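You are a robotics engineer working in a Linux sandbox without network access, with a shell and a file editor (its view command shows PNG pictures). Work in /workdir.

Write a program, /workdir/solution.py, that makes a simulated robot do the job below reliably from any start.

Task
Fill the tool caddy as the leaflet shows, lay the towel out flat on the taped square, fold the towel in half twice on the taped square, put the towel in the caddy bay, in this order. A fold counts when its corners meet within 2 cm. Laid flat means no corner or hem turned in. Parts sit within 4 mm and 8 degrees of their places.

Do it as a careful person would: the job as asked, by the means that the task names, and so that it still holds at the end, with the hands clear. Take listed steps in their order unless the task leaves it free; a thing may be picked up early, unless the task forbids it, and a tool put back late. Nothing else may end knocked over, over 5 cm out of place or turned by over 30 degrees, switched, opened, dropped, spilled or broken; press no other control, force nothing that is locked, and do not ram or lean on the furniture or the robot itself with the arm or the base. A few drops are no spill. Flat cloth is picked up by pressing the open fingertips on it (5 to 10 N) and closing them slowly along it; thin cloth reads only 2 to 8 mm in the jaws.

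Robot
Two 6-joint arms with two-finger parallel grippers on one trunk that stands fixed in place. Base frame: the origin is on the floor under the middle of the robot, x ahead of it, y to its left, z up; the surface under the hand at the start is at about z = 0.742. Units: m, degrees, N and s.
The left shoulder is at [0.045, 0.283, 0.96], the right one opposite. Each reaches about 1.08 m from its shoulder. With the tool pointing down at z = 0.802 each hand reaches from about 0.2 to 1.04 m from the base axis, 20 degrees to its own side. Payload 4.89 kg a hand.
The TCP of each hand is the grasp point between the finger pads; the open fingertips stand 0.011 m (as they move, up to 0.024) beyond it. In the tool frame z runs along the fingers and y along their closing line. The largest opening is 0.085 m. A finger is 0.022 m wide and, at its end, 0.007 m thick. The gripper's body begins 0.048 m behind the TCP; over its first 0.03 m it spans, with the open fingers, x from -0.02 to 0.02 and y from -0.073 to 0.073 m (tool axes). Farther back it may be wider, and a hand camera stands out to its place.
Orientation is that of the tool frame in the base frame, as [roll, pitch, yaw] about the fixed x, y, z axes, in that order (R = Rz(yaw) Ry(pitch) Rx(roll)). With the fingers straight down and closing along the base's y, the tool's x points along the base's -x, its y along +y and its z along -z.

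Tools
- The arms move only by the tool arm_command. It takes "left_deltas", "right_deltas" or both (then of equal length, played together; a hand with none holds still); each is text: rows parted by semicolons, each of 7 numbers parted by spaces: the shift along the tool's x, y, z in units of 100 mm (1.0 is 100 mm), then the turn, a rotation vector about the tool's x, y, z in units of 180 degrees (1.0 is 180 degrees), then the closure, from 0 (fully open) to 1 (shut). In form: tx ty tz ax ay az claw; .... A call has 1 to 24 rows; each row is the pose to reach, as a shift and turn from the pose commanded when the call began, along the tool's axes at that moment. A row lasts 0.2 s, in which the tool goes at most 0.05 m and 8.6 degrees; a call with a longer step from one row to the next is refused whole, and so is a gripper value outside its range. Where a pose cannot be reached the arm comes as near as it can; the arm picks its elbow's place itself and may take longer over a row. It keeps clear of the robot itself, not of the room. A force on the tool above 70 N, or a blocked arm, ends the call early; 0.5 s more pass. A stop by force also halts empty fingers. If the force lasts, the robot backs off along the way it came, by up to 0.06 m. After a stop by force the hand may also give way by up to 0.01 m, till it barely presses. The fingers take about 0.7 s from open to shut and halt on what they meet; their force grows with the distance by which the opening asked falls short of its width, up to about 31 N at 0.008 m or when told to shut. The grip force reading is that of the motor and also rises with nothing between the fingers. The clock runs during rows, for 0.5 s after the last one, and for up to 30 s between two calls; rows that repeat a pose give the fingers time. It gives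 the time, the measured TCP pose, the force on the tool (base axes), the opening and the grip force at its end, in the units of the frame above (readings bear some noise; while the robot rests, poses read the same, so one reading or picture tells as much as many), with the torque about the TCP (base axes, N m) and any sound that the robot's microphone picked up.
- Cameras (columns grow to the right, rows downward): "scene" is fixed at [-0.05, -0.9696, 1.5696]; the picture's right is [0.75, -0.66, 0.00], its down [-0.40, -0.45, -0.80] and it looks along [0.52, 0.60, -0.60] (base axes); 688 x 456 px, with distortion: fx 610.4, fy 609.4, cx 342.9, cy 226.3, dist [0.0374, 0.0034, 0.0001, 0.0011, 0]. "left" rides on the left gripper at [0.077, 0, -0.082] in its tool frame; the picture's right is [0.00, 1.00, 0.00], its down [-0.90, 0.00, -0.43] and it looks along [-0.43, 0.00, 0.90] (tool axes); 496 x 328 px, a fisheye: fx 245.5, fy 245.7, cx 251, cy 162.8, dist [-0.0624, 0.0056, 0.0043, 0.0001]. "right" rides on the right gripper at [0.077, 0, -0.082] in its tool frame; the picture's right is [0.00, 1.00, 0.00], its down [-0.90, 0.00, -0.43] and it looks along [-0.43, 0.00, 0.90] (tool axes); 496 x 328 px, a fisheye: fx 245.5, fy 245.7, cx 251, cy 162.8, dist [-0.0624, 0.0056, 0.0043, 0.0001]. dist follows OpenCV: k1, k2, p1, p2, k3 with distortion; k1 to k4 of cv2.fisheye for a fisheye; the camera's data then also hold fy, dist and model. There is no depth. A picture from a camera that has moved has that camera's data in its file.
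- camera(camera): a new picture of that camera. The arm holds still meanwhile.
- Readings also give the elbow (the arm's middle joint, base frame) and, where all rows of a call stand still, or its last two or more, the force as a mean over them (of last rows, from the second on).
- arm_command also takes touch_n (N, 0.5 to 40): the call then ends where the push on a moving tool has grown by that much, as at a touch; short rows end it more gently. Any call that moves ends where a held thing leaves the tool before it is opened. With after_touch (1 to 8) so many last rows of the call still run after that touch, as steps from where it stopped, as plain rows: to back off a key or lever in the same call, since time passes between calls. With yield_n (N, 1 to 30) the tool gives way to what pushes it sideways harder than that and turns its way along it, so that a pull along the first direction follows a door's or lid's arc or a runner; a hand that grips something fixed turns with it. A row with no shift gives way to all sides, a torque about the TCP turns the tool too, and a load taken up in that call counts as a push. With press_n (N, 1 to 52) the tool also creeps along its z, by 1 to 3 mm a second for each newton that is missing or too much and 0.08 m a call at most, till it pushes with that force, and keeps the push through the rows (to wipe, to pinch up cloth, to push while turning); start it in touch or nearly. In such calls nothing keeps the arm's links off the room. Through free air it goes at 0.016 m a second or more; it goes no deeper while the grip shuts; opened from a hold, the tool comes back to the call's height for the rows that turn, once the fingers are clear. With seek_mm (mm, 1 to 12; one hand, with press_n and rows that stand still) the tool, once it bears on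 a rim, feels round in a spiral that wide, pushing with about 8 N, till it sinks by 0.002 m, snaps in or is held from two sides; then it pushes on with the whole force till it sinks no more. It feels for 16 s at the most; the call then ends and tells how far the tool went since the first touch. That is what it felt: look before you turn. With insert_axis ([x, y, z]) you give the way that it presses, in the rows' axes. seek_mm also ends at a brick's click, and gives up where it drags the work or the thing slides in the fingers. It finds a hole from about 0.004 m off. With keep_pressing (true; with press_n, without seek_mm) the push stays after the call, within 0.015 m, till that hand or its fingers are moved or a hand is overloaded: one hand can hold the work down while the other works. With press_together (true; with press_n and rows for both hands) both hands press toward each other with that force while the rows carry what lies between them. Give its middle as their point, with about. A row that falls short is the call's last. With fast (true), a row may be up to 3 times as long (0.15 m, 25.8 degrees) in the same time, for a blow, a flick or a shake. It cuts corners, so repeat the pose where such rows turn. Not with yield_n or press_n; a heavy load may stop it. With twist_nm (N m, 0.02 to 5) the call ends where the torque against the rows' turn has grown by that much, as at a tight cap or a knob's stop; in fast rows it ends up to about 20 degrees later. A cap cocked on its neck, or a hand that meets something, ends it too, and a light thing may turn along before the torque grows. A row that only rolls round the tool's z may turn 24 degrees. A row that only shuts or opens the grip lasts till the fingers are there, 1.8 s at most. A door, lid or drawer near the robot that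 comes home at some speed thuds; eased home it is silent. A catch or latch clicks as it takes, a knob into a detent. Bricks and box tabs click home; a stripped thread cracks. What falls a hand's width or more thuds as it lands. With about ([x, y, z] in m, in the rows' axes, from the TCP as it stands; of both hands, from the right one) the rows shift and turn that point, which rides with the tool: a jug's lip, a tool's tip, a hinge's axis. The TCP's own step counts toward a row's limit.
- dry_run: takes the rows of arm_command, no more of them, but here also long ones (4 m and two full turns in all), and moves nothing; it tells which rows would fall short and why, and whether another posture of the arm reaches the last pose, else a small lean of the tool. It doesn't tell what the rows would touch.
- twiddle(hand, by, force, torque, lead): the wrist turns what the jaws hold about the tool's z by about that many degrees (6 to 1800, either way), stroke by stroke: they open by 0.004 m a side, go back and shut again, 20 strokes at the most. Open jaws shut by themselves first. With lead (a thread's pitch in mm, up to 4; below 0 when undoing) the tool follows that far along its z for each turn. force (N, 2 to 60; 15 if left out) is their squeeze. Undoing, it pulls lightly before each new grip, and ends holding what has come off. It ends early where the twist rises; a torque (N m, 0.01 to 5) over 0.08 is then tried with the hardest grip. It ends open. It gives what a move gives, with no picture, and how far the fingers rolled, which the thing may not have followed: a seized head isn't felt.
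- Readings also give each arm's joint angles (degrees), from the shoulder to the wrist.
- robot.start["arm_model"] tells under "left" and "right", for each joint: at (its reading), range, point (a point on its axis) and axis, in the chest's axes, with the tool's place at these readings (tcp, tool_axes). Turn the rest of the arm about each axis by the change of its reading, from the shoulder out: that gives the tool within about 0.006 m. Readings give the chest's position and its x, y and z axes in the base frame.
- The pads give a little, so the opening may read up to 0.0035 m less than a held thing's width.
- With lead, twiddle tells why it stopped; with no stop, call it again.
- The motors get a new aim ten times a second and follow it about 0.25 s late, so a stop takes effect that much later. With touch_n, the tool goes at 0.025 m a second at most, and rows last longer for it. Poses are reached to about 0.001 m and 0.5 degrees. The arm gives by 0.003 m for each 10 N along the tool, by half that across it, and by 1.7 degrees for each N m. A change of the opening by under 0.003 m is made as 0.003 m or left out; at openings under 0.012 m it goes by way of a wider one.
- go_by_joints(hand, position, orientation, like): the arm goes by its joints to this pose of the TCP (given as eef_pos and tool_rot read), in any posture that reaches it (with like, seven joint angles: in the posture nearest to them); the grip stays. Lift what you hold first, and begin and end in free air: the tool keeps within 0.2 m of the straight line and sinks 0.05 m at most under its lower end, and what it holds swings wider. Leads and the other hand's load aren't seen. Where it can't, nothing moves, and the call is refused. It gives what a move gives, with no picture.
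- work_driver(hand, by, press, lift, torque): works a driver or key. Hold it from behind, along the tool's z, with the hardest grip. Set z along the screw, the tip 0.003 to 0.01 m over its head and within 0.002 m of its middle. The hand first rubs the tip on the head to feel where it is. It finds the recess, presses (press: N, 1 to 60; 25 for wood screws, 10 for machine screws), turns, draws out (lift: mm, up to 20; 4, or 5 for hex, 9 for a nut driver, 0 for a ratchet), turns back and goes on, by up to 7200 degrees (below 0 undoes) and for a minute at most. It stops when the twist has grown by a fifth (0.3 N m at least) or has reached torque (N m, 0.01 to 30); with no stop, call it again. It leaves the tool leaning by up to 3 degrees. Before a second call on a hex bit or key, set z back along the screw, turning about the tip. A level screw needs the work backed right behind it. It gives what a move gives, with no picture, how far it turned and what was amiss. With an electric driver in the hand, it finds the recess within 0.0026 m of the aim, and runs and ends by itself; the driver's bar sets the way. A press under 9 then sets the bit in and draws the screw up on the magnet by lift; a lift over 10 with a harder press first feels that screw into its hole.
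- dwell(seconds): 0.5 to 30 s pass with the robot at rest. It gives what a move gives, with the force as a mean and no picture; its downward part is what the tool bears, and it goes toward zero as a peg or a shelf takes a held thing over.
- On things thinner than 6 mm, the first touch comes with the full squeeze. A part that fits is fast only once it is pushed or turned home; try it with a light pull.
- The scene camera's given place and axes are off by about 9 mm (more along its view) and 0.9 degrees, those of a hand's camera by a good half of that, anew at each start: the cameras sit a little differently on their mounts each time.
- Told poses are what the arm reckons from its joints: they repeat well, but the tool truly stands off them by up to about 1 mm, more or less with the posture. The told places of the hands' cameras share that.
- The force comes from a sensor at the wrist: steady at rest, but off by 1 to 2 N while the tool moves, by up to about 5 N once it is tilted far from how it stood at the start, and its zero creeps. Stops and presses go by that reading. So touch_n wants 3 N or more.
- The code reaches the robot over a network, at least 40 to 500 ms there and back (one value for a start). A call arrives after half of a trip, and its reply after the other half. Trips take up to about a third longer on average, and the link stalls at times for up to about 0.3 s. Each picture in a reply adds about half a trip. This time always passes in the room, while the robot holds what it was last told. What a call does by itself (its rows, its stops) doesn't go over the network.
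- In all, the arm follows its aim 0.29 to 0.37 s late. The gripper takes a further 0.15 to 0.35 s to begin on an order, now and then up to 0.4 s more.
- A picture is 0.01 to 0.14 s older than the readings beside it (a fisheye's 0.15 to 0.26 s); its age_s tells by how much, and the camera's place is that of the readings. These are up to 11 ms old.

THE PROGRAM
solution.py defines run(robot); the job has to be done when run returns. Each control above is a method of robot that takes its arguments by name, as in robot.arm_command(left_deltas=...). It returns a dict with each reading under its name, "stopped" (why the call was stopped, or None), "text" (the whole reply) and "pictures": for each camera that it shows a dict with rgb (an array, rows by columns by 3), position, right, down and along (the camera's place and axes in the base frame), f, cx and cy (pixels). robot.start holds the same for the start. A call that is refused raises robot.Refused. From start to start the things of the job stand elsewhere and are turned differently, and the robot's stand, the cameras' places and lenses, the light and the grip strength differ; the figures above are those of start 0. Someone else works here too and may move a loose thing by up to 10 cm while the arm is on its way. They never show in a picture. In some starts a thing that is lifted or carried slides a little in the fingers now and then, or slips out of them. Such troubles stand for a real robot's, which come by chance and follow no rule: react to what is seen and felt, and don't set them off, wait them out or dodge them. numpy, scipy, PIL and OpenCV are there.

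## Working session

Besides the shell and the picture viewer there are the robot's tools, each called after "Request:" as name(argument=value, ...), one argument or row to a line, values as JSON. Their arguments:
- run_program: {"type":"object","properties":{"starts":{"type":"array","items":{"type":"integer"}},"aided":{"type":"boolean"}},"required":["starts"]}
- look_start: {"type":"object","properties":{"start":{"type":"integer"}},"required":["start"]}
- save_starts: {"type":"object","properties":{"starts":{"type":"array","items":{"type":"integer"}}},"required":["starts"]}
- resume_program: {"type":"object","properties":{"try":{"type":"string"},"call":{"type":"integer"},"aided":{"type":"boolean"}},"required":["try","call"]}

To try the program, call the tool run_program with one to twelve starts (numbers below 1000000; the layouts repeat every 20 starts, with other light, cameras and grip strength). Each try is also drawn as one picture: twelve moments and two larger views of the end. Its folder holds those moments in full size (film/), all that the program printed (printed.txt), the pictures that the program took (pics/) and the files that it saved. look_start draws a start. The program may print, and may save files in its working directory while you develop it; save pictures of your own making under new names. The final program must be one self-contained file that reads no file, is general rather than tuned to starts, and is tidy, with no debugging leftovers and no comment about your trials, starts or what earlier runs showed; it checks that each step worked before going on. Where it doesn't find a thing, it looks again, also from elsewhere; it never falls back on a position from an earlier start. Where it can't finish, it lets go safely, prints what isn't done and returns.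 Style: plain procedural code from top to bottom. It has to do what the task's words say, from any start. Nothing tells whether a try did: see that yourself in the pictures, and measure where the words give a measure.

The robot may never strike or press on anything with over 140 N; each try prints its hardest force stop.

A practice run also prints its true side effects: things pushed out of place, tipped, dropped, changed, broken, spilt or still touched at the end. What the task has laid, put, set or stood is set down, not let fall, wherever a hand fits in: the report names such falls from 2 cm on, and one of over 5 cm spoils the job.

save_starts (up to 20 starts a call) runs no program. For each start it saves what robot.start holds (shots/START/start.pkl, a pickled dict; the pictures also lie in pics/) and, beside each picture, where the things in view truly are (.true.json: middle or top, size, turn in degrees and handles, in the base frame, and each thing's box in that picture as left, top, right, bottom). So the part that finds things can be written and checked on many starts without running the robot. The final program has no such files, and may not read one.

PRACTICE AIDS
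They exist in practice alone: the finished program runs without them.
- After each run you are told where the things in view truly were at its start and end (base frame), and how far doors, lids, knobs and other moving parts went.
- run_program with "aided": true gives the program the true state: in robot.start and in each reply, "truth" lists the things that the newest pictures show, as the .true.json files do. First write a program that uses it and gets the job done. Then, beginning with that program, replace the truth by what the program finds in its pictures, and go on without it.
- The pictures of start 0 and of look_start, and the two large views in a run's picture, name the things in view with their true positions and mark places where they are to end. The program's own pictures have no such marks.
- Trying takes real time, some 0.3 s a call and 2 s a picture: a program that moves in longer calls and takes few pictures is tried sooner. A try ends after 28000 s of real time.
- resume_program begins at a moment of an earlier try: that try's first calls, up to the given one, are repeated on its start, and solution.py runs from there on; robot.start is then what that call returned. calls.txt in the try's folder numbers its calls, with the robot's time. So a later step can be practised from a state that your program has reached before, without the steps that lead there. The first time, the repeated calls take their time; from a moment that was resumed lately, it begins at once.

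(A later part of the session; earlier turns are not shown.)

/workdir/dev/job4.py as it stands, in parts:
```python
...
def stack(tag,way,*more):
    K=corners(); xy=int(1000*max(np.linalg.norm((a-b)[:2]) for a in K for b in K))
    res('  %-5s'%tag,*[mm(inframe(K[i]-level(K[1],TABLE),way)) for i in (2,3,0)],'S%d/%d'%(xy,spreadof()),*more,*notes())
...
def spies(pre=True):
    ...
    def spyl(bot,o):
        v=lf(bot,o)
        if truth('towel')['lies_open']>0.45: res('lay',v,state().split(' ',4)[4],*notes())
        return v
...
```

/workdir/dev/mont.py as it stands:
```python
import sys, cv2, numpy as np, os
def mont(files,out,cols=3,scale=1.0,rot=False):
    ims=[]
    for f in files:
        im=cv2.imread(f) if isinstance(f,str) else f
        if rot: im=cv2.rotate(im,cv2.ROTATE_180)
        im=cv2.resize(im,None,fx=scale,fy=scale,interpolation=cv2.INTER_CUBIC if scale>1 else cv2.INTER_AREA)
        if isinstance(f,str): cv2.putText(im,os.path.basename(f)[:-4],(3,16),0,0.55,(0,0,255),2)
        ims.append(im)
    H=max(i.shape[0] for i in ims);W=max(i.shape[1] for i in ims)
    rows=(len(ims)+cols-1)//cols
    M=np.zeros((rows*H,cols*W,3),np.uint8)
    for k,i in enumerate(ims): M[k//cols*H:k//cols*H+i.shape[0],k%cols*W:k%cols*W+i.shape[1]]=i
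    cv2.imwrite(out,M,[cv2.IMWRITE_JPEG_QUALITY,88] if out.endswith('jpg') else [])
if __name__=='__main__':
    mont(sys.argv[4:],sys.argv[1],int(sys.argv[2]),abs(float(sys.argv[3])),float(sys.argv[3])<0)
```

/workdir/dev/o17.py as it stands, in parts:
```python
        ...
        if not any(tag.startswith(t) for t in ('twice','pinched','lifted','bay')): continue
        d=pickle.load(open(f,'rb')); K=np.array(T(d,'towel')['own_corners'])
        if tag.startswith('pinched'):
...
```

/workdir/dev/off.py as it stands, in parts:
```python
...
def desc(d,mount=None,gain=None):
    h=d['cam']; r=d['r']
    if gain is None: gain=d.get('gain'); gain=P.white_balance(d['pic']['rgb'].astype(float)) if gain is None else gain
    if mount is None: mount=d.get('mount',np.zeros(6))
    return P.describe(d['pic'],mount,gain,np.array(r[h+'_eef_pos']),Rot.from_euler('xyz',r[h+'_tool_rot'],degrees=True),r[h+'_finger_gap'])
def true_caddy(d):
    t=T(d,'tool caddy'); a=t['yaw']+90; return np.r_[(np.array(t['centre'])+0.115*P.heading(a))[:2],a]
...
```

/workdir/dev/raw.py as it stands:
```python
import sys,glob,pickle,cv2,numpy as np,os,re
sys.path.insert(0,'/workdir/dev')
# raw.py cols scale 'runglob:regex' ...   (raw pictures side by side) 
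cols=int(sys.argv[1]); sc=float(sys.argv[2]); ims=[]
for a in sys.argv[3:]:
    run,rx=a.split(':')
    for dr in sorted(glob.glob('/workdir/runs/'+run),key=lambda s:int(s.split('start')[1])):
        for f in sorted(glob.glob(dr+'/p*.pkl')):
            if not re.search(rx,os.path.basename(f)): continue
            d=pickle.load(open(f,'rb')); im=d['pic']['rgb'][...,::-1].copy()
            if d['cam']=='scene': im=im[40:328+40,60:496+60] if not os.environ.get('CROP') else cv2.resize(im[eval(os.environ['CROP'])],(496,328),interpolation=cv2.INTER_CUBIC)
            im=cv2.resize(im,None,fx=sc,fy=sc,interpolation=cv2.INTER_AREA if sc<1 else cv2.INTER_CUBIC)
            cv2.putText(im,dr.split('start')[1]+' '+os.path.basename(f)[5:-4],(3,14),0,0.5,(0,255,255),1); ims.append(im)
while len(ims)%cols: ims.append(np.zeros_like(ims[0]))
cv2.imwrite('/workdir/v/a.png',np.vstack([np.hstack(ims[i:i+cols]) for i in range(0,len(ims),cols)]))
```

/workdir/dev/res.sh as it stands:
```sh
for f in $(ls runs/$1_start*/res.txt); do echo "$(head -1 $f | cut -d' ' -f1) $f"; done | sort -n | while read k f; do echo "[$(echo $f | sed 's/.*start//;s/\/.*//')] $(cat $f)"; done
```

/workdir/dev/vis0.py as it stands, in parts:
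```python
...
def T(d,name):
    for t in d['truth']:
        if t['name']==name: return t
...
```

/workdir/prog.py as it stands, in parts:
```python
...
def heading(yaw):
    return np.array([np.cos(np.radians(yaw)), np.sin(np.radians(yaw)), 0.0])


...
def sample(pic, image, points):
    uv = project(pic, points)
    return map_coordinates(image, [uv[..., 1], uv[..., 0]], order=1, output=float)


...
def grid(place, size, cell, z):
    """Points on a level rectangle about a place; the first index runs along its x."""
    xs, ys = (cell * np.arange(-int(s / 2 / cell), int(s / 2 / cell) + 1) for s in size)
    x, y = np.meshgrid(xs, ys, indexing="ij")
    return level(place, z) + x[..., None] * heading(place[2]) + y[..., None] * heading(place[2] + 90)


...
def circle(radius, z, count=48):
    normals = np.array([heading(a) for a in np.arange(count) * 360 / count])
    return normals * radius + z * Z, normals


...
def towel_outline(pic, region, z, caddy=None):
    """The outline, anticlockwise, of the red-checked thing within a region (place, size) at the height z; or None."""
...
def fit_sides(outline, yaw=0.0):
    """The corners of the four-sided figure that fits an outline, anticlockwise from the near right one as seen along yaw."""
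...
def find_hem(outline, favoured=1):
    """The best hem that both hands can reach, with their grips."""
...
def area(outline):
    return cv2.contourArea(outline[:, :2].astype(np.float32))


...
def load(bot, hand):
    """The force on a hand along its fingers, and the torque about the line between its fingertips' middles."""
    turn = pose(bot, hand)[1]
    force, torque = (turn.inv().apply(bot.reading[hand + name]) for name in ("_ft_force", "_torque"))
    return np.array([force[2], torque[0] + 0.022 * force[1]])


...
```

```bash
cd /workdir; bash dev/res.sh 048 | cut -c1-150
```

```text
[409] 0 two 0.048
lay True z[2,1,1,3] open 0.99 top 11 hem32 g[27,27]
  ONCE  [0,4,1] [-1,4,2] top 7 len [180,179] g[27,27]
  TWICE [4,0,2] [5,-3,9] [1,-3,13] S6/12 g[48,65]
   pin  [-8,4,18] [-8,2,34] [-7,-16,40] S20/42 c1 [-25,11,1] g[48,48]
   laid [13,-99,45] [12,-99,61] [10,-117,67] S117/132
   free [45,-92,18] [48,-108,27] [43,-118,27] S125/127
  BAYA  [57,-102,12] [52,-114,13] [46,-119,13] S127/128 centre [8,7]
[410] 1 two 0.055
lay True z[1,3,1,3] open 0.98 top 9 hem32 g[26,26]
  ONCE  [-2,6,0] [-5,6,2] top 10 len [181,180] g[26,26]
  TWICE [7,1,2] [6,3,9] [0,-2,13] S8/13 g[106,63]
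   pin  [-1,9,4] [9,8,11] [-6,-4,48] S19/47 c1 [-37,3,1] g[112,69]
   laid [-4,7,32] [6,8,39] [-14,-3,74] S22/50
   free [13,4,5] [11,2,9] [8,0,24] S13/20
  BAYA  [13,4,5] [12,2,8] [9,0,18] S13/15 centre [5,-4]
   pin  [8,7,5] [8,7,7] [-9,8,55] S17/52 c1 [-2,14,1] g[83]
   laid [6,17,5] [21,3,11] [15,-1,46] S21/45
   free [25,18,7] [26,-15,15] [24,-8,29] S33/34
  BAYB  [33,-6,5] [32,-13,7] [30,-11,12] S34/34 centre [0,-5]
[401] 2 one 0.055
lay True z[2,1,1,2] open 0.99 top 11 hem32 g[24,43]
  ONCE  [-2,4,1] [1,6,2] top 14 len [181,181] g[27,24]
  TWICE [5,3,2] [5,-5,9] [4,-3,11] S8/11 g[49,32]
   pin  [4,0,1] [7,-9,22] [1,-14,34] S13/35 c1 [-14,21,3] g[67]
   laid [7,6,30] [9,-8,44] [-23,-24,67] S42/56
   free [8,5,5] [3,-9,11] [0,-9,17] S16/20
  BAYA  [8,4,5] [3,-10,8] [0,-11,11] S17/18 centre [-10,-7]
   pin  [0,2,12] [9,-6,18] [-3,-11,48] S13/44 c1 [-34,3,1] g[27,65]
   laid [1,3,35] [10,-6,42] [-5,-10,69] S16/42
   free [8,2,5] [4,-12,10] [2,-12,15] S15/18
  BAYB  [9,2,5] [5,-12,9] [3,-12,12] S15/17 centre [1,-9]
[404] 3 two 0.048
lay True z[2,1,1,3] open 0.98 top 10 hem32 g[25,28]
  ONCE  [0,6,2] [1,4,2] top 8 len [178,177] g[28,25]
  TWICE [5,-1,3] [8,-1,9] [2,1,10] S7/11 g[45,59]
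   pin  [2,0,6] [9,0,16] [1,-4,34] S8/33 c1 [-34,2,1] g[64,53]
   laid [1,-1,33] [7,1,42] [-12,-1,61] S19/36
   free [4,-1,5] [5,-5,11] [2,-1,21] S7/16
  BAYA  [6,-2,5] [6,-5,9] [2,-2,17] S7/12 centre [6,-5]
   pin  [8,1,20] [12,-14,23] [8,-16,47] S18/35 c1 [-21,26,12] g[48]
   laid [6,-2,44] [8,-18,48] [-16,-29,73] S34/46
   free [6,4,5] [6,-5,5] [2,-9,18] S13/19
  BAYB  [7,4,5] [8,-8,6] [4,-10,15] S14/17 centre [13,-10]
[403] 4 two 0.055
lay True z[1,1,1,1] open 0.99 top 10 hem32 g[27,24]
  ONCE  [-5,5,0] [-2,6,2] top 8 len [181,178] g[27,24]
  TWICE [6,5,2] [7,-8,10] [2,-8,13] S13/17 g[52,52]
   pin  [2,5,3] [-15,-11,4] [-42,-11,17] S46/48 c1 [12,22,1] g[72,36]
   laid [10,1,5] [80,-96,36] [68,-75,59] S124/128
   free [9,1,5] [107,-101,5] [99,-103,7] S147/147
  BAYA  [10,1,5] [108,-105,5] [105,-108,6] S150/150 centre [-9,-8]
[417] 5 one 0.055
lay True z[1,1,1,2] open 0.99 top 11 hem32 g[36,28]
  ONCE  [5,2,1] [1,5,2] top 14 len [178,178] g[28,25]
  TWICE [3,-4,3] [2,-10,8] [-4,-7,14] S9/15 g[59,67]
   pin  [-2,-5,21] [5,-13,23] [-32,-20,47] S38/50 c1 [-20,13,14] g[73]
   laid [-2,-5,46] [9,-7,53] [-35,-19,69] S45/48
   free [-9,-10,6] [-1,-12,8] [-5,-14,15] S14/17
  BAYA  [-9,-10,6] [-1,-12,7] [-5,-14,13] S14/16 centre [-8,-6]
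   pin  [-6,-3,34] [4,-2,29] [-17,-12,53] S22/51 c1 [-37,3,2] g[67,84]
   laid [-8,-5,53] [1,-10,48] [-18,-15,74] S23/53
   free [1,-4,9] [10,-15,6] [5,-20,22] S20/26
  BAYB  [1,-5,6] [11,-16,5] [6,-19,15] S20/22 centre [-3,-6]
[408] 6 two 0.048
lay True z[2,1,1,1] open 0.98 top 10 hem32 g[24,29]
  ONCE  [-3,4,1] [-2,5,2] top 10 len [180,180] g[24,48]
  TWICE [5,3,2] [6,0,10] [0,-4,11] S9/12 g[99,64]
   pin  [-4,0,2] [0,-1,15] [-14,-8,33] S16/34 c1 [-27,7,2] g[53,117]
   laid [19,-46,5] [59,-151,37] [45,-161,56] S166/174
   free [14,-47,5] [63,-154,5] [60,-153,12] S166/166
  BAYA  [12,-46,5] [63,-158,5] [59,-159,10] S170/170 centre [-2,21]
[400] 7 two 0.055
lay False z[1,1,1,2] open 0.93 top 28 hem32 g[66,27]
lay True z[1,1,1,2] open 0.98 top 13 hem32 g[27,27]
  ONCE  [-1,3,1] [3,6,2] top 14 len [181,178] g[27,27]
  TWICE [4,1,2] [1,-6,10] [-5,-5,13] S11/15 g[51,62]
   pin  [0,6,4] [9,1,8] [-12,-2,47] S20/47 c1 [-42,0,1] g[101,59]
   laid [1,3,32] [12,1,36] [-8,-5,71] S20/46
   free [6,3,5] [6,-7,7] [5,-6,25] S10/21
  BAYA  [8,3,5] [7,-7,6] [5,-6,17] S10/15 centre [6,-8]
   pin  [2,8,5] [6,-7,5] [-11,-20,48] S30/52 c1 [-6,21,1] g[47]
   laid [1,17,18] [6,-2,16] [-29,-29,69] S55/75
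   free [-2,24,5] [5,-12,14] [2,-12,33] S36/45
  BAYB  [12,7,5] [6,-8,7] [4,-7,14] S15/17 centre [0,-5]
[413] 8 one 0.055
lay True z[1,1,1,2] open 0.99 top 10 hem32 g[31,28]
  ONCE  [-1,3,1] [-4,5,2] top 11 len [180,177] g[36,28]
  TWICE [5,2,2] [5,2,9] [-1,-1,11] S5/10 g[48,64]
   pin  [-1,3,2] [2,2,9] [-35,-19,48] S42/61 c1 [-14,20,1] g[59]
   laid [-3,-8,34] [1,-8,42] [-35,-28,69] S44/63
   free [8,10,5] [4,7,7] [1,-1,23] S13/22
  BAYA  [10,10,5] [6,4,7] [3,1,13] S14/14 centre [-8,-5]
   pin  [1,4,9] [2,-4,39] [-11,-10,42] S18/37 c1 [-28,10,11] g[36,59]
   laid [4,6,30] [-7,-3,63] [-12,-10,62] S22/38
   free [11,8,5] [10,2,6] [4,-3,18] S13/18
  BAYB  [11,8,5] [11,2,7] [4,-5,14] S13/16 centre [-3,-5]
[412] 9 two 0.048
lay True z[1,5,1,2] open 0.98 top 10 hem32 g[24,24]
  ONCE  [-2,7,0] [-1,6,2] top 7 len [180,179] g[24,24]
  TWICE [6,0,2] [7,-1,9] [1,-3,13] S6/12 g[77,60]
   pin  [1,-3,4] [2,-4,16] [-13,-7,34] S15/36 c1 [-26,6,1] g[88,112]
   laid [68,-121,29] [76,-118,40] [63,-126,58] S140/150
   free [107,-120,5] [104,-123,11] [95,-126,18] S161/161
  BAYA  [108,-122,5] [103,-125,9] [94,-128,14] S162/162 centre [6,11]
[405] 10 two 0.055
lay True z[1,2,1,3] open 0.97 top 10 hem32 g[34,27]
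  ONCE  [-1,3,1] [-2,5,2] top 8 len [183,173] g[23,27]
  TWICE [4,1,2] [7,5,12] [1,9,13] S8/14 g[46,61]
   pin  [0,1,10] [6,10,19] [-10,-3,27] S19/26 c1 [-30,10,3] g[65,68]
   laid [0,7,58] [7,18,58] [-4,19,75] S19/31
   free [2,6,5] [7,13,12] [-6,10,25] S14/22
  BAYA  [5,7,5] [7,13,7] [-2,9,20] S14/17 centre [7,-6]
   pin  [-7,19,35] [-19,34,53] [-23,37,57] S43/56 c1 [-15,11,17] g[34]
   laid [30,71,5] [6,42,20] [-12,6,48] S77/88
   free [30,70,5] [9,43,9] [3,6,19] S76/76
  BAYB  [28,70,5] [8,43,10] [4,3,15] S75/75 centre [-26,2]
[415] 11 one 0.055
lay True z[1,1,1,2] open 0.98 top 10 hem32 g[24,24]
  ONCE  [-2,5,1] [-1,8,2] top 10 len [180,176] g[24,31]
  TWICE [5,0,2] [9,1,9] [7,6,12] S9/14 g[41,60]
   pin  [3,4,1] [0,4,31] [-24,-7,50] S29/56 c1 [-5,16,1] g[48]
   laid [5,4,34] [-1,-4,49] [-44,-18,74] S53/66
   free [10,7,7] [8,3,10] [5,0,22] S12/17
  BAYA  [10,6,7] [9,2,8] [8,0,10] S11/11 centre [-4,-4]
   pin  [-1,4,10] [7,7,18] [-18,-7,51] S28/49 c1 [-26,5,1] g[43,60]
   laid [-6,3,35] [3,2,45] [-26,-5,73] S29/52
   free [8,6,5] [6,1,12] [5,-3,23] S10/20
  BAYB  [10,7,5] [7,2,9] [6,-2,15] S12/14 centre [3,-13]
```

```bash
cd /workdir; python3 - <<'E'
import glob,pickle,numpy as np
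for s in (405,415):
    last=None
    for f in sorted(glob.glob(f'runs/048_start{s}/p*.pkl')):
        d=pickle.load(open(f,'rb'))
        for t in d['truth']:
            if t['name']=='tool caddy':
                v=(*np.round(t['centre'][:2],3),round(t['yaw']))
                if v!=last: print(s,f.split('/')[-1],v); last=v
E
grep -n "pic" runs/048_start415/log.txt | tail -14 | head -14; awk '$1>=128 && $1<=168' runs/048_start415/log.txt | grep -v pic | cut -c1-175 | sed 's/T\[[^]]*\] R\[[^]]*\]//g' | sed -n 1,22p; python3 dev/raw.py 4 0.75 '048*:left_liftedA'
```

```text
405 p001_right_search.pkl (np.float64(0.594), np.float64(-0.176), -94)
405 p036_left_pinB.pkl (np.float64(0.587), np.float64(-0.176), -94)
415 p001_right_search.pkl (np.float64(0.485), np.float64(-0.072), -90)
415 p036_right_pinB.pkl (np.float64(0.476), np.float64(-0.073), -88)
105:105   pic 28 left twice
109:108   pic 29 left beforeA
113:113   pic 30 left pinA
116:115   pic 31 left liftedA
120:119   pic 32 left laidA
124:122   pic 33 left freeA
139:136   pic 34 left bayA
143:139   pic 35 left beforeB
147:144   pic 36 right pinB
150:146   pic 37 left liftedB
151:147   pic 38 right liftedB
154:150   pic 39 left laidB
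158:153   pic 40 left freeB
174:168   pic 41 left bayB
128  229.7  663 pat                l [0.4974,-0.1405,0.78] F[0.8,0.0,1.0] gap 0.0000 g32  
129  231.7  672 pat                l [0.5003,-0.1411,0.7738] F[-0.9,-0.2,7.7]  gap 0.0000 g32 {'press_n': 7} 
130  232.8  677 pat                l [0.5001,-0.1408,0.8127] F[-0.2,-0.6,0.9] gap 0.0000 g32  
131  234.4  680 pat                l [0.5092,-0.1409,0.82] F[0.2,-0.7,0.9] gap 0.0000 g32  
132  236.5  686 pat                l [0.512,-0.1403,0.7804] F[-0.1,0.1,1.3] gap 0.0000 g32  
133  238.4  695 pat                l [0.5148,-0.1404,0.7738] F[-1.1,0.8,6.5]  gap 0.0000 g32 {'press_n': 7} 
134  239.6  701 pat                l [0.5147,-0.1404,0.8132] F[0.8,0.5,0.5] gap 0.0000 g32  
135  243.3  705 stow2              l [0.5056,-0.0725,0.896] F[-0.9,-0.4,0.5] gap 0.0847 g0  
137  244.4  708 hover              l [0.5057,-0.0725,0.8962] F[-0.8,-0.3,0.6] gap 0.0847 g0 | r [0.4021,-0.271,1.0207] F[0.1,-0.1,0.5] gap 0.0852 g0  
138  248.5  712 hover              l [0.5054,-0.0034,0.8155] F[0.3,-0.2,0.3] gap 0.0677 g0 | r [0.5055,-0.1135,0.8141] F[0.3,-0.1,0.5] gap 0.0679 g0  
140  250.9  719 pinch              l [0.5052,-0.0041,0.77] F[-0.1,-1.2,-0.3] gap 0.0677 g0 | r [0.5061,-0.1136,0.7668] F[0.2,-0.6,0.3] gap 0.0679 g0  
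141  252.6  727 pinch              l [0.5054,-0.005,0.7659] F[1.7,2.7,8.3]  gap 0.0684 g3 | r [0.5067,-0.1137,0.7638] F[-0.3,-1.6,8.2] T[
142  257.8  765 pinch              l [0.4761,-0.004,0.7726] F[2.5,1.0,9.8]  gap 0.0043 g40 | r [0.4772,-0.1135,0.7718] F[1.8,-1.9,10.2] T[
145  261.5  787 carry              l [0.4526,-0.0038,0.8311] F[-0.2,-0.6,0.3] gap 0.0031 g40 | r [0.4532,-0.1137,0.8297] F[-0.2,0.0,0.1] gap 0.0053 g40  
148  264.7  809 carry              l [0.3693,-0.0105,0.935] F[-0.1,-1.3,0.1] gap 0.0031 g39 | r [0.3694,-0.1204,0.9323] F[0.4,0.2,0.1] gap 0.0053 g40  
149  268.7  833 carry              l [0.463,-0.0097,0.7974] F[-0.7,-0.9,0.2] gap 0.0031 g40 | r [0.4629,-0.1203,0.7952] F[0.0,0.1,-0.3] gap 0.0053 g39  
151  271.0  849 let_go_of_edge     l [0.483,-0.0096,0.7977] F[-0.1,-0.3,0.5] gap 0.0504 g0 | r [0.4829,-0.1201,0.7952] F[-0.2,0.0,-0.2] gap 0.0499 g0  
152  272.1  854 let_go_of_edge     l [0.4831,-0.0096,0.8363] F[-0.1,-0.8,-0.2] gap 0.0504 g0 | r [0.4828,-0.1201,0.8361] F[0.3,-0.1,-0.1] gap 0.0499 g0  
154  274.4  859 pat                l [0.4789,-0.0036,0.8224] F[0.2,-0.9,0.4] gap 0.0000 g32 | r [0.4805,-0.1356,0.8196] F[0.0,-0.3,0.2] gap 0.0000 g32  
155  276.6  863 pat                l [0.4822,-0.003,0.7817] F[-0.1,-0.3,0.6] gap 0.0000 g32 | r [0.4821,-0.1354,0.7806] F[0.0,-0.2,0.7] gap 0.0000 g33  
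156  278.5  871 pat                l [0.4858,-0.0068,0.7737] F[-0.7,1.0,8.8]  gap 0.0000 g32 | r [0.4851,-0.1355,0.7735] F[-0.9,-0.5,6.2] T
157  279.6  877 pat                l [0.4851,-0.0072,0.8117] F[-0.1,-0.5,-0.3] gap 0.0000 g32 | r [0.4851,-0.1357,0.8135] F[-0.1,-0.5,0.0] gap 0.0000 g32  
```

View /workdir/v/a.png

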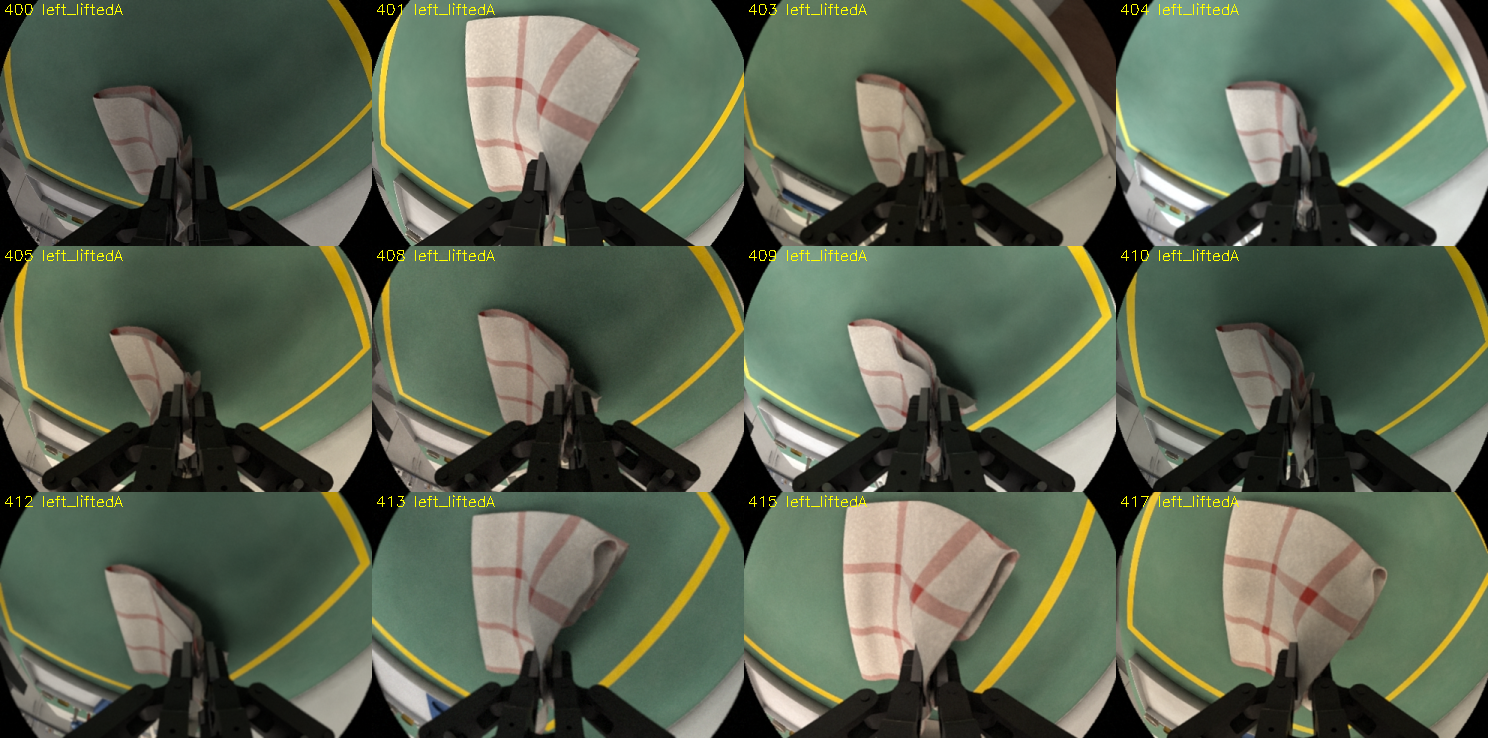

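```bash
cd /workdir; cat dev/o16.py; ls runs/047_start387/p*find_towel* runs/046_start346/p*find_towel* runs/047_start382/p*find_towel* runs/046_start367/p*find_towel*; python3 dev/raw.py 3 1.05 '047_start387:p01[36]_left_find' '046_start346:p01[36]_left_find' '047_start382:p01[36]_left_find'; python3 - <<'E'
import cv2,numpy as np
a=cv2.imread('/workdir/v/a.png'); print(a.shape)
E
```

```text
from off import *
import sys
ims=[]
for a in sys.argv[1:]:
    f=glob.glob('/workdir/runs/'+a+'*')[0]
    d=pickle.load(open(f,'rb')); p=desc(d); t=T(d,'towel'); c=t['centre']; half=0.2; px=400
    g=P.grid((c[0],c[1],180),(2*half,2*half),2*half/px,P.TABLE+0.002)
    im=(np.stack([P.sample(p,p.rgb[...,k],g) for k in (2,1,0)],-1)*210).clip(0,255).astype(np.uint8).copy()
    uv=lambda q:(int((half-(q[1]-c[1]))*px/2/half),int((half-(q[0]-c[0]))*px/2/half))
    o=P.towel_outline(p,((*c[:2],0),(0.7,0.7)),P.TABLE+0.002,true_caddy(d) if T(d,'tool caddy') else None)
    for q in o[::2]: cv2.circle(im,uv(q),0,(255,0,0),-1)
    h=P.find_hem(o)
    for gr in h.grips.values(): cv2.line(im,uv(gr.point),uv(gr.point-0.033*P.heading(gr.out)),(0,0,0),2)
    ims.append(im)
mont(ims,'/workdir/v/a.png',4,1)
runs/046_start346/p013_left_find_towel.pkl
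runs/046_start346/p014_left_find_towel.pkl
runs/046_start346/p015_left_find_towel.pkl
runs/046_start346/p018_left_find_towel.pkl
runs/046_start346/p021_left_find_towel.pkl
runs/046_start346/p024_left_find_towel.pkl
runs/046_start367/p013_left_find_towel.pkl
runs/046_start367/p016_left_find_towel.pkl
runs/046_start367/p017_left_find_towel.pkl
runs/046_start367/p018_left_find_towel.pkl
runs/046_start367/p019_left_find_towel.pkl
runs/046_start367/p022_left_find_towel.pkl
runs/046_start367/p023_left_find_towel.pkl
runs/046_start367/p026_left_find_towel.pkl
runs/046_start367/p027_left_find_towel.pkl
runs/047_start382/p013_left_find_towel.pkl
runs/047_start382/p016_left_find_towel.pkl
runs/047_start382/p024_left_find_towel.pkl
runs/047_start387/p013_left_find_towel.pkl
runs/047_start387/p016_left_find_towel.pkl
runs/047_start387/p017_left_find_towel.pkl
runs/047_start387/p020_left_find_towel.pkl
runs/047_start387/p023_left_find_towel.pkl
runs/047_start387/p024_left_find_towel.pkl
runs/047_start387/p027_left_find_towel.pkl
runs/047_start387/p030_left_find_towel.pkl
runs/047_start387/p033_left_find_towel.pkl
(688, 1563, 3)
```

View /workdir/v/a.png

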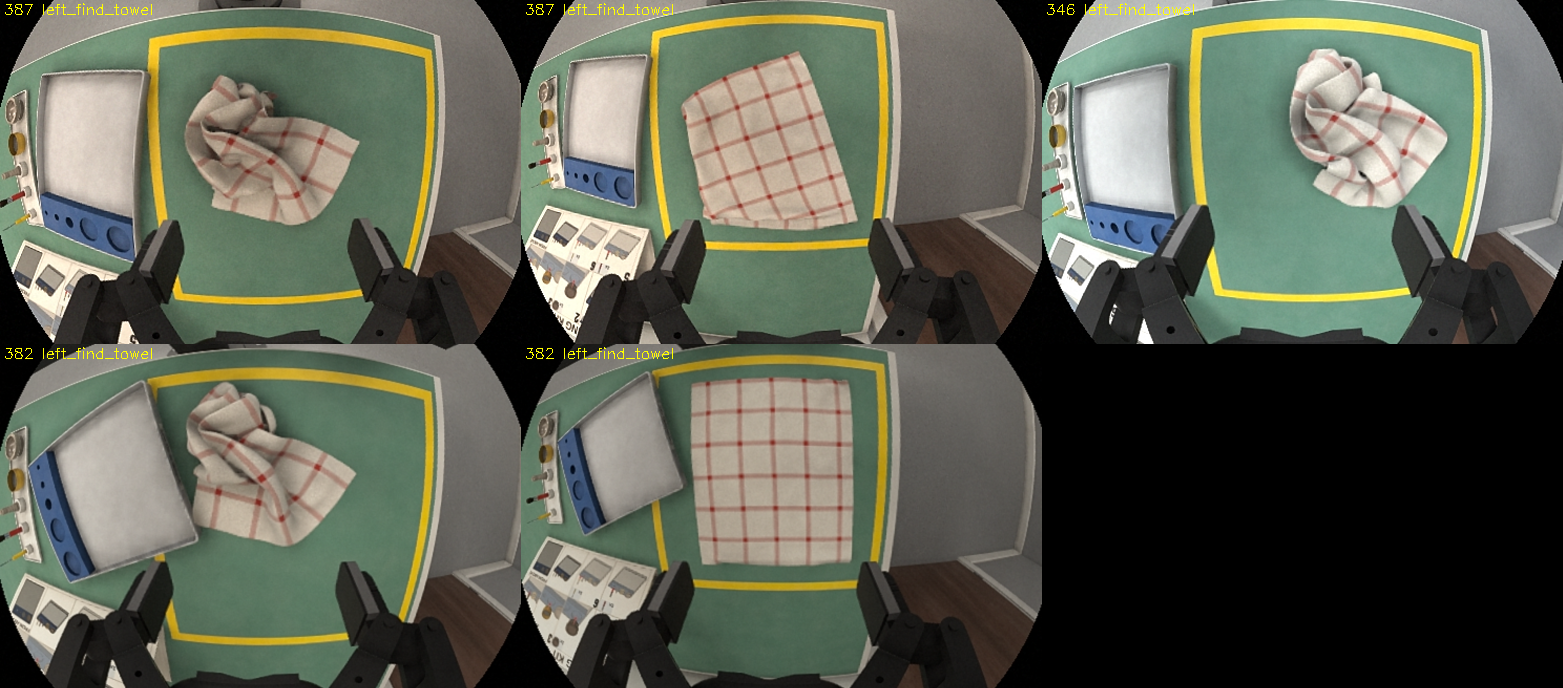

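```bash
cd /workdir/dev; cat > o19.py <<'E'
from off import *
import sys
ims=[]
for a in sys.argv[2:]:
    f=glob.glob('/workdir/runs/'+a+'*')[0]
    d=pickle.load(open(f,'rb')); p=desc(d); t=T(d,'towel'); K=np.array(t['own_corners']); c=K[int(sys.argv[1])]; half=0.085; px=380
    g=P.grid((c[0],c[1],180),(2*half,2*half),2*half/px,P.TABLE+0.002)
    im=np.stack([P.sample(p,p.rgb[...,k],g) for k in (2,1,0)],-1); im=(im/np.percentile(im[...,1],95)*235).clip(0,255).astype(np.uint8).copy()
    uv=lambda q:(int((half-(q[1]-c[1]))*px/2/half),int((half-(q[0]-c[0]))*px/2/half))
    for q in K: cv2.circle(im,uv(q),2,(255,0,0),-1)
    if 'find_towel' in f and t['lies_open']<0.5:
        o=P.towel_outline(p,((*t['centre'][:2],0),(0.7,0.7)),P.TABLE+0.002,true_caddy(d) if T(d,'tool caddy') else None)
        for gr in P.find_hem(o).grips.values():
            u,v=P.heading(gr.out),P.heading(gr.out+90)
            cv2.polylines(im,[np.array([uv(gr.point-a*u+b*v) for a,b in ((.033,-.011),(.033,.011),(.04,.011),(.04,-.011))])],True,(0,0,0),1)
    cv2.putText(im,a.split('start')[1],(3,14),0,0.5,(0,255,255),1); ims.append(im)
mont(ims,'/workdir/v/a.png',4,1)
E
python3 o19.py 3 047_start387/p013 047_start387/p015 046_start346/p015 046_start346/p017 047_start387/p017 046_start367/p019 046_start346/p018 048_start400/p013
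```

```text
(no output)
```

View /workdir/v/a.png

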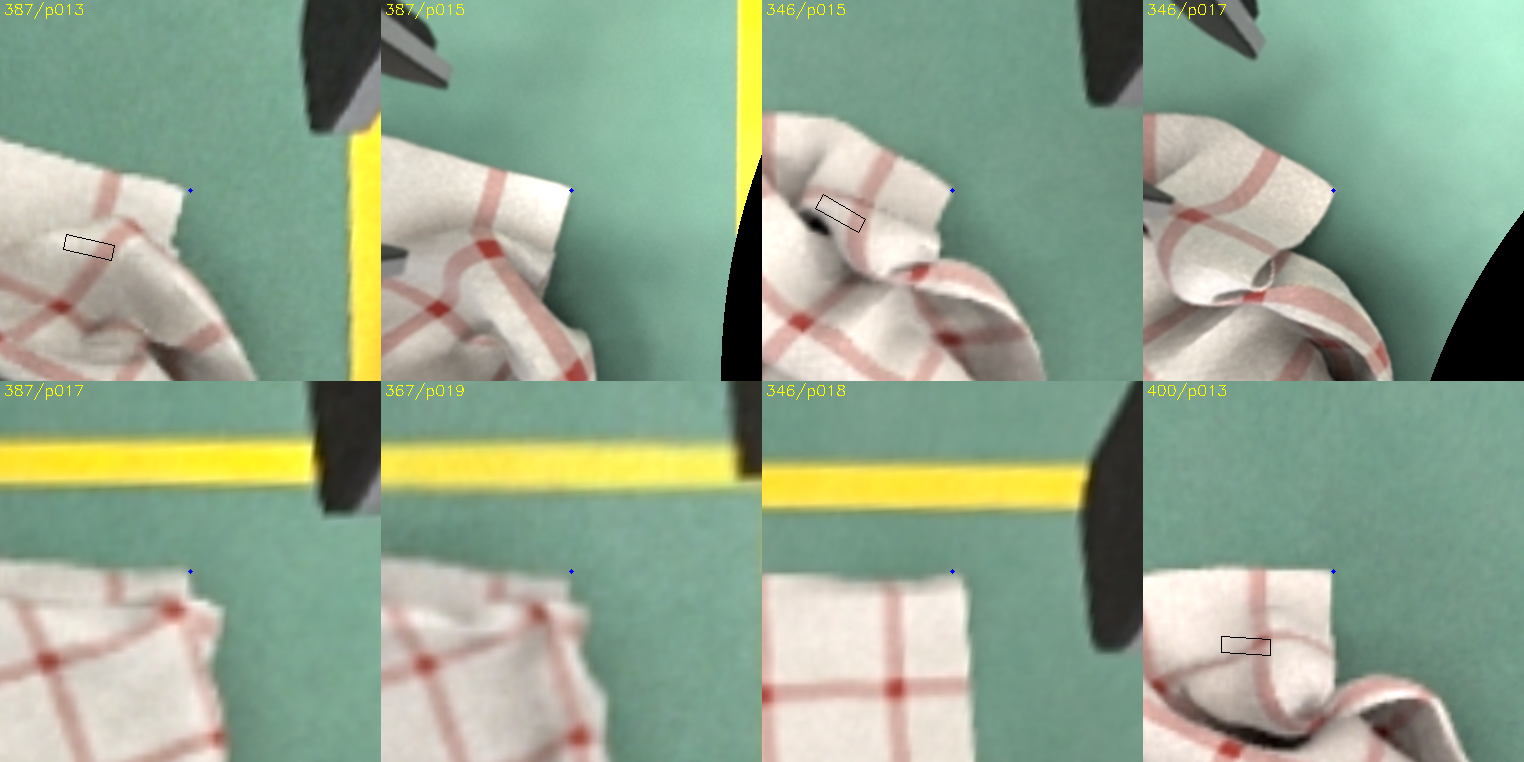

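```bash
cd /workdir/dev; cat > o20.py <<'E'
from off import *
import sys
ims=[]
for a in sys.argv[2:]:
  for f in sorted(glob.glob('/workdir/runs/'+a+'*.pkl')):
    d=pickle.load(open(f,'rb')); p=desc(d); t=T(d,'towel'); K=np.array(t['own_corners']); c=t['centre']; half=0.22; px=380
    g=P.grid((c[0],c[1],180),(2*half,2*half),2*half/px,P.TABLE+0.002)
    im=np.stack([P.sample(p,p.rgb[...,k],g) for k in (2,1,0)],-1); im=((im/np.percentile(im[...,1],90)-0.3)*335).clip(0,255).astype(np.uint8).copy()
    uv=lambda q:(int((half-(q[1]-c[1]))*px/2/half),int((half-(q[0]-c[0]))*px/2/half))
    for i,q in enumerate(K): cv2.circle(im,uv(q),2,(255,0,0),-1); cv2.putText(im,str(i),uv(q),0,0.4,(255,120,0),1)
    o=P.towel_outline(p,((*c[:2],0),(0.7,0.7)),P.TABLE+0.002,true_caddy(d) if T(d,'tool caddy') else None); q=P.fit_sides(o)
    cv2.putText(im,'%s %s a%.3f m%d o%.2f'%(f.split('start')[1][:3],f.split('/')[-1][:4],P.area(o)/np.prod(P.TOWEL),1000*max(np.linalg.norm(o-k,axis=1).min() for k in q),t['lies_open']),(3,14),0,0.5,(0,255,255),1); ims.append(im)
mont(ims,'/workdir/v/a.png',int(sys.argv[1]),1)
E
python3 o20.py 4 046_start346/p018 046_start346/p021 046_start346/p024 047_start387/p020 047_start387/p024 047_start387/p027 047_start387/p030 047_start387/p033
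```

```text
(no output)
```

View /workdir/v/a.png

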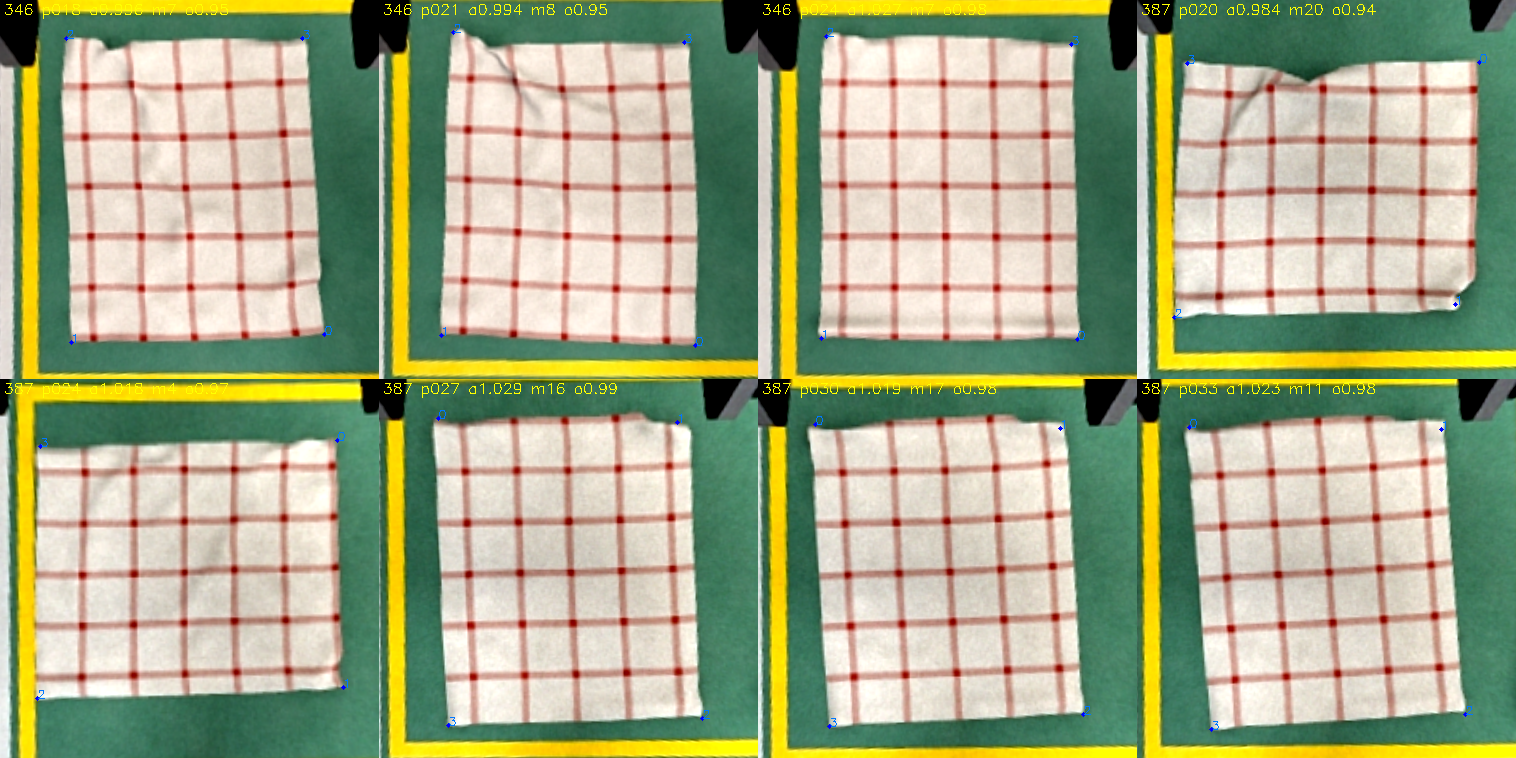

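```bash
cd /workdir/dev; cat > o21.py <<'E'
from off import *
import sys
rows=[]
for run in sys.argv[1:]:
  for f in sorted(glob.glob('/workdir/runs/'+run+'*/p*_find_towel.pkl')):
    d=pickle.load(open(f,'rb')); t=T(d,'towel')
    if not t or t['lies_open']<0.9: continue
    p=desc(d); c=t['centre']
    if np.hypot(*(p.position-c)[:2])>0.09: continue
    o=P.towel_outline(p,((*c[:2],0),(0.7,0.7)),P.TABLE+0.002,true_caddy(d) if T(d,'tool caddy') else None); q=P.fit_sides(o)
    pts=o[:,:2].astype(np.float32); hull=cv2.convexHull(pts)
    notch=max(cv2.pointPolygonTest(hull,tuple(map(float,k)),True) for k in pts[::2])
    dev=max(cv2.pointPolygonTest(q[:,:2].astype(np.float32),tuple(map(float,k)),True) for k in pts[::2])
    rows.append('%s/%s a%.3f m%2d n%2d d%2d o%.2f z%2d'%(f.split('start')[1][:3],f.split('/')[-1][1:4],P.area(o)/np.prod(P.TOWEL),1000*max(np.linalg.norm(o-k,axis=1).min() for k in q),1000*notch,1000*dev,t['lies_open'],1000*(t['top_z']-P.TABLE)))
for i in range(0,len(rows),3): print(' | '.join(rows[i:i+3]))
E
python3 o21.py 046 047 048
```

```text
341/016 a1.026 m 5 n 6 d 3 o0.99 z11 | 342/016 a1.033 m 6 n 6 d 5 o0.99 z11 | 342/017 a1.040 m 7 n 6 d 4 o0.99 z11
343/017 a1.031 m 7 n 4 d 4 o0.97 z10 | 344/017 a1.037 m 6 n 3 d 4 o0.98 z10 | 346/018 a0.996 m 7 n13 d 8 o0.95 z14
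346/021 a0.994 m 8 n18 d 4 o0.95 z16 | 346/024 a1.027 m 7 n 5 d 5 o0.98 z12 | 347/019 a1.032 m 8 n 7 d 6 o0.99 z12
347/022 a1.030 m 9 n 6 d 7 o0.99 z15 | 347/023 a1.037 m10 n 6 d 7 o0.99 z15 | 347/026 a1.006 m10 n14 d 9 o0.95 z21
347/027 a1.009 m11 n15 d 9 o0.95 z21 | 349/017 a1.028 m 6 n 3 d 4 o0.98 z 9 | 349/018 a1.034 m 8 n 4 d 5 o0.98 z 9
350/017 a1.023 m 6 n 4 d 5 o0.98 z 9 | 353/016 a1.026 m 7 n 6 d 4 o0.98 z10 | 358/017 a1.023 m 7 n 3 d 4 o0.99 z11
358/018 a1.028 m 7 n 5 d 4 o0.99 z11 | 362/016 a1.030 m 8 n 9 d 5 o0.98 z15 | 362/017 a1.037 m 7 n10 d 6 o0.98 z15
367/022 a1.033 m 7 n 5 d 5 o0.98 z12 | 367/023 a1.041 m 7 n 8 d 5 o0.98 z12 | 367/026 a1.028 m24 n 9 d21 o0.99 z10
367/027 a1.038 m 8 n 5 d 9 o0.99 z10 | 381/016 a1.023 m 4 n 4 d 2 o0.99 z10 | 382/016 a1.029 m 7 n 5 d 5 o0.98 z15
383/016 a1.028 m 7 n 3 d 4 o0.98 z10 | 383/017 a1.034 m 8 n 4 d 4 o0.98 z10 | 384/017 a1.029 m 6 n 4 d 4 o0.98 z 9
387/020 a0.984 m20 n22 d18 o0.94 z26 | 387/023 a1.012 m10 n 5 d 9 o0.97 z11 | 387/024 a1.018 m 4 n 4 d 4 o0.97 z11
387/027 a1.029 m16 n 7 d11 o0.99 z17 | 387/030 a1.019 m17 n 7 d13 o0.98 z17 | 387/033 a1.023 m11 n 5 d10 o0.98 z16
388/017 a1.033 m 7 n 4 d 4 o0.97 z10 | 390/018 a1.023 m 7 n 5 d 6 o0.97 z10 | 391/017 a1.026 m 6 n 4 d 4 o0.98 z11
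394/017 a1.027 m 6 n 4 d 3 o0.98 z10 | 396/018 a1.018 m15 n 8 d13 o0.98 z10 | 396/019 a1.028 m 6 n 4 d 3 o0.98 z10
397/017 a1.010 m 6 n 4 d 6 o0.96 z11 | 399/017 a1.020 m 4 n 4 d 4 o0.97 z10 | 400/017 a0.982 m17 n24 d17 o0.93 z28
400/020 a1.028 m 4 n 8 d 5 o0.98 z13 | 401/016 a1.029 m 5 n 3 d 2 o0.99 z11 | 403/016 a1.030 m 8 n 3 d 6 o0.99 z10
403/017 a1.035 m 7 n 4 d 4 o0.99 z10 | 404/017 a1.028 m 6 n 3 d 5 o0.98 z10 | 404/018 a1.035 m 6 n 4 d 6 o0.98 z10
405/016 a1.022 m 6 n 3 d 4 o0.97 z10 | 405/017 a1.029 m 8 n 4 d 5 o0.97 z10 | 408/017 a1.025 m 6 n 3 d 4 o0.98 z10
408/018 a1.027 m 6 n 4 d 5 o0.98 z10 | 409/017 a1.031 m 7 n 5 d 5 o0.99 z11 | 410/018 a1.024 m 6 n 5 d 4 o0.98 z 9
412/016 a1.043 m 8 n 4 d 5 o0.98 z10 | 412/017 a1.046 m 8 n 4 d 5 o0.98 z10 | 413/016 a1.035 m 8 n 4 d 6 o0.99 z10
413/017 a1.038 m 8 n 3 d 5 o0.99 z10 | 415/018 a1.021 m 5 n 3 d 4 o0.98 z10 | 417/017 a1.028 m 5 n 4 d 4 o0.99 z11
```

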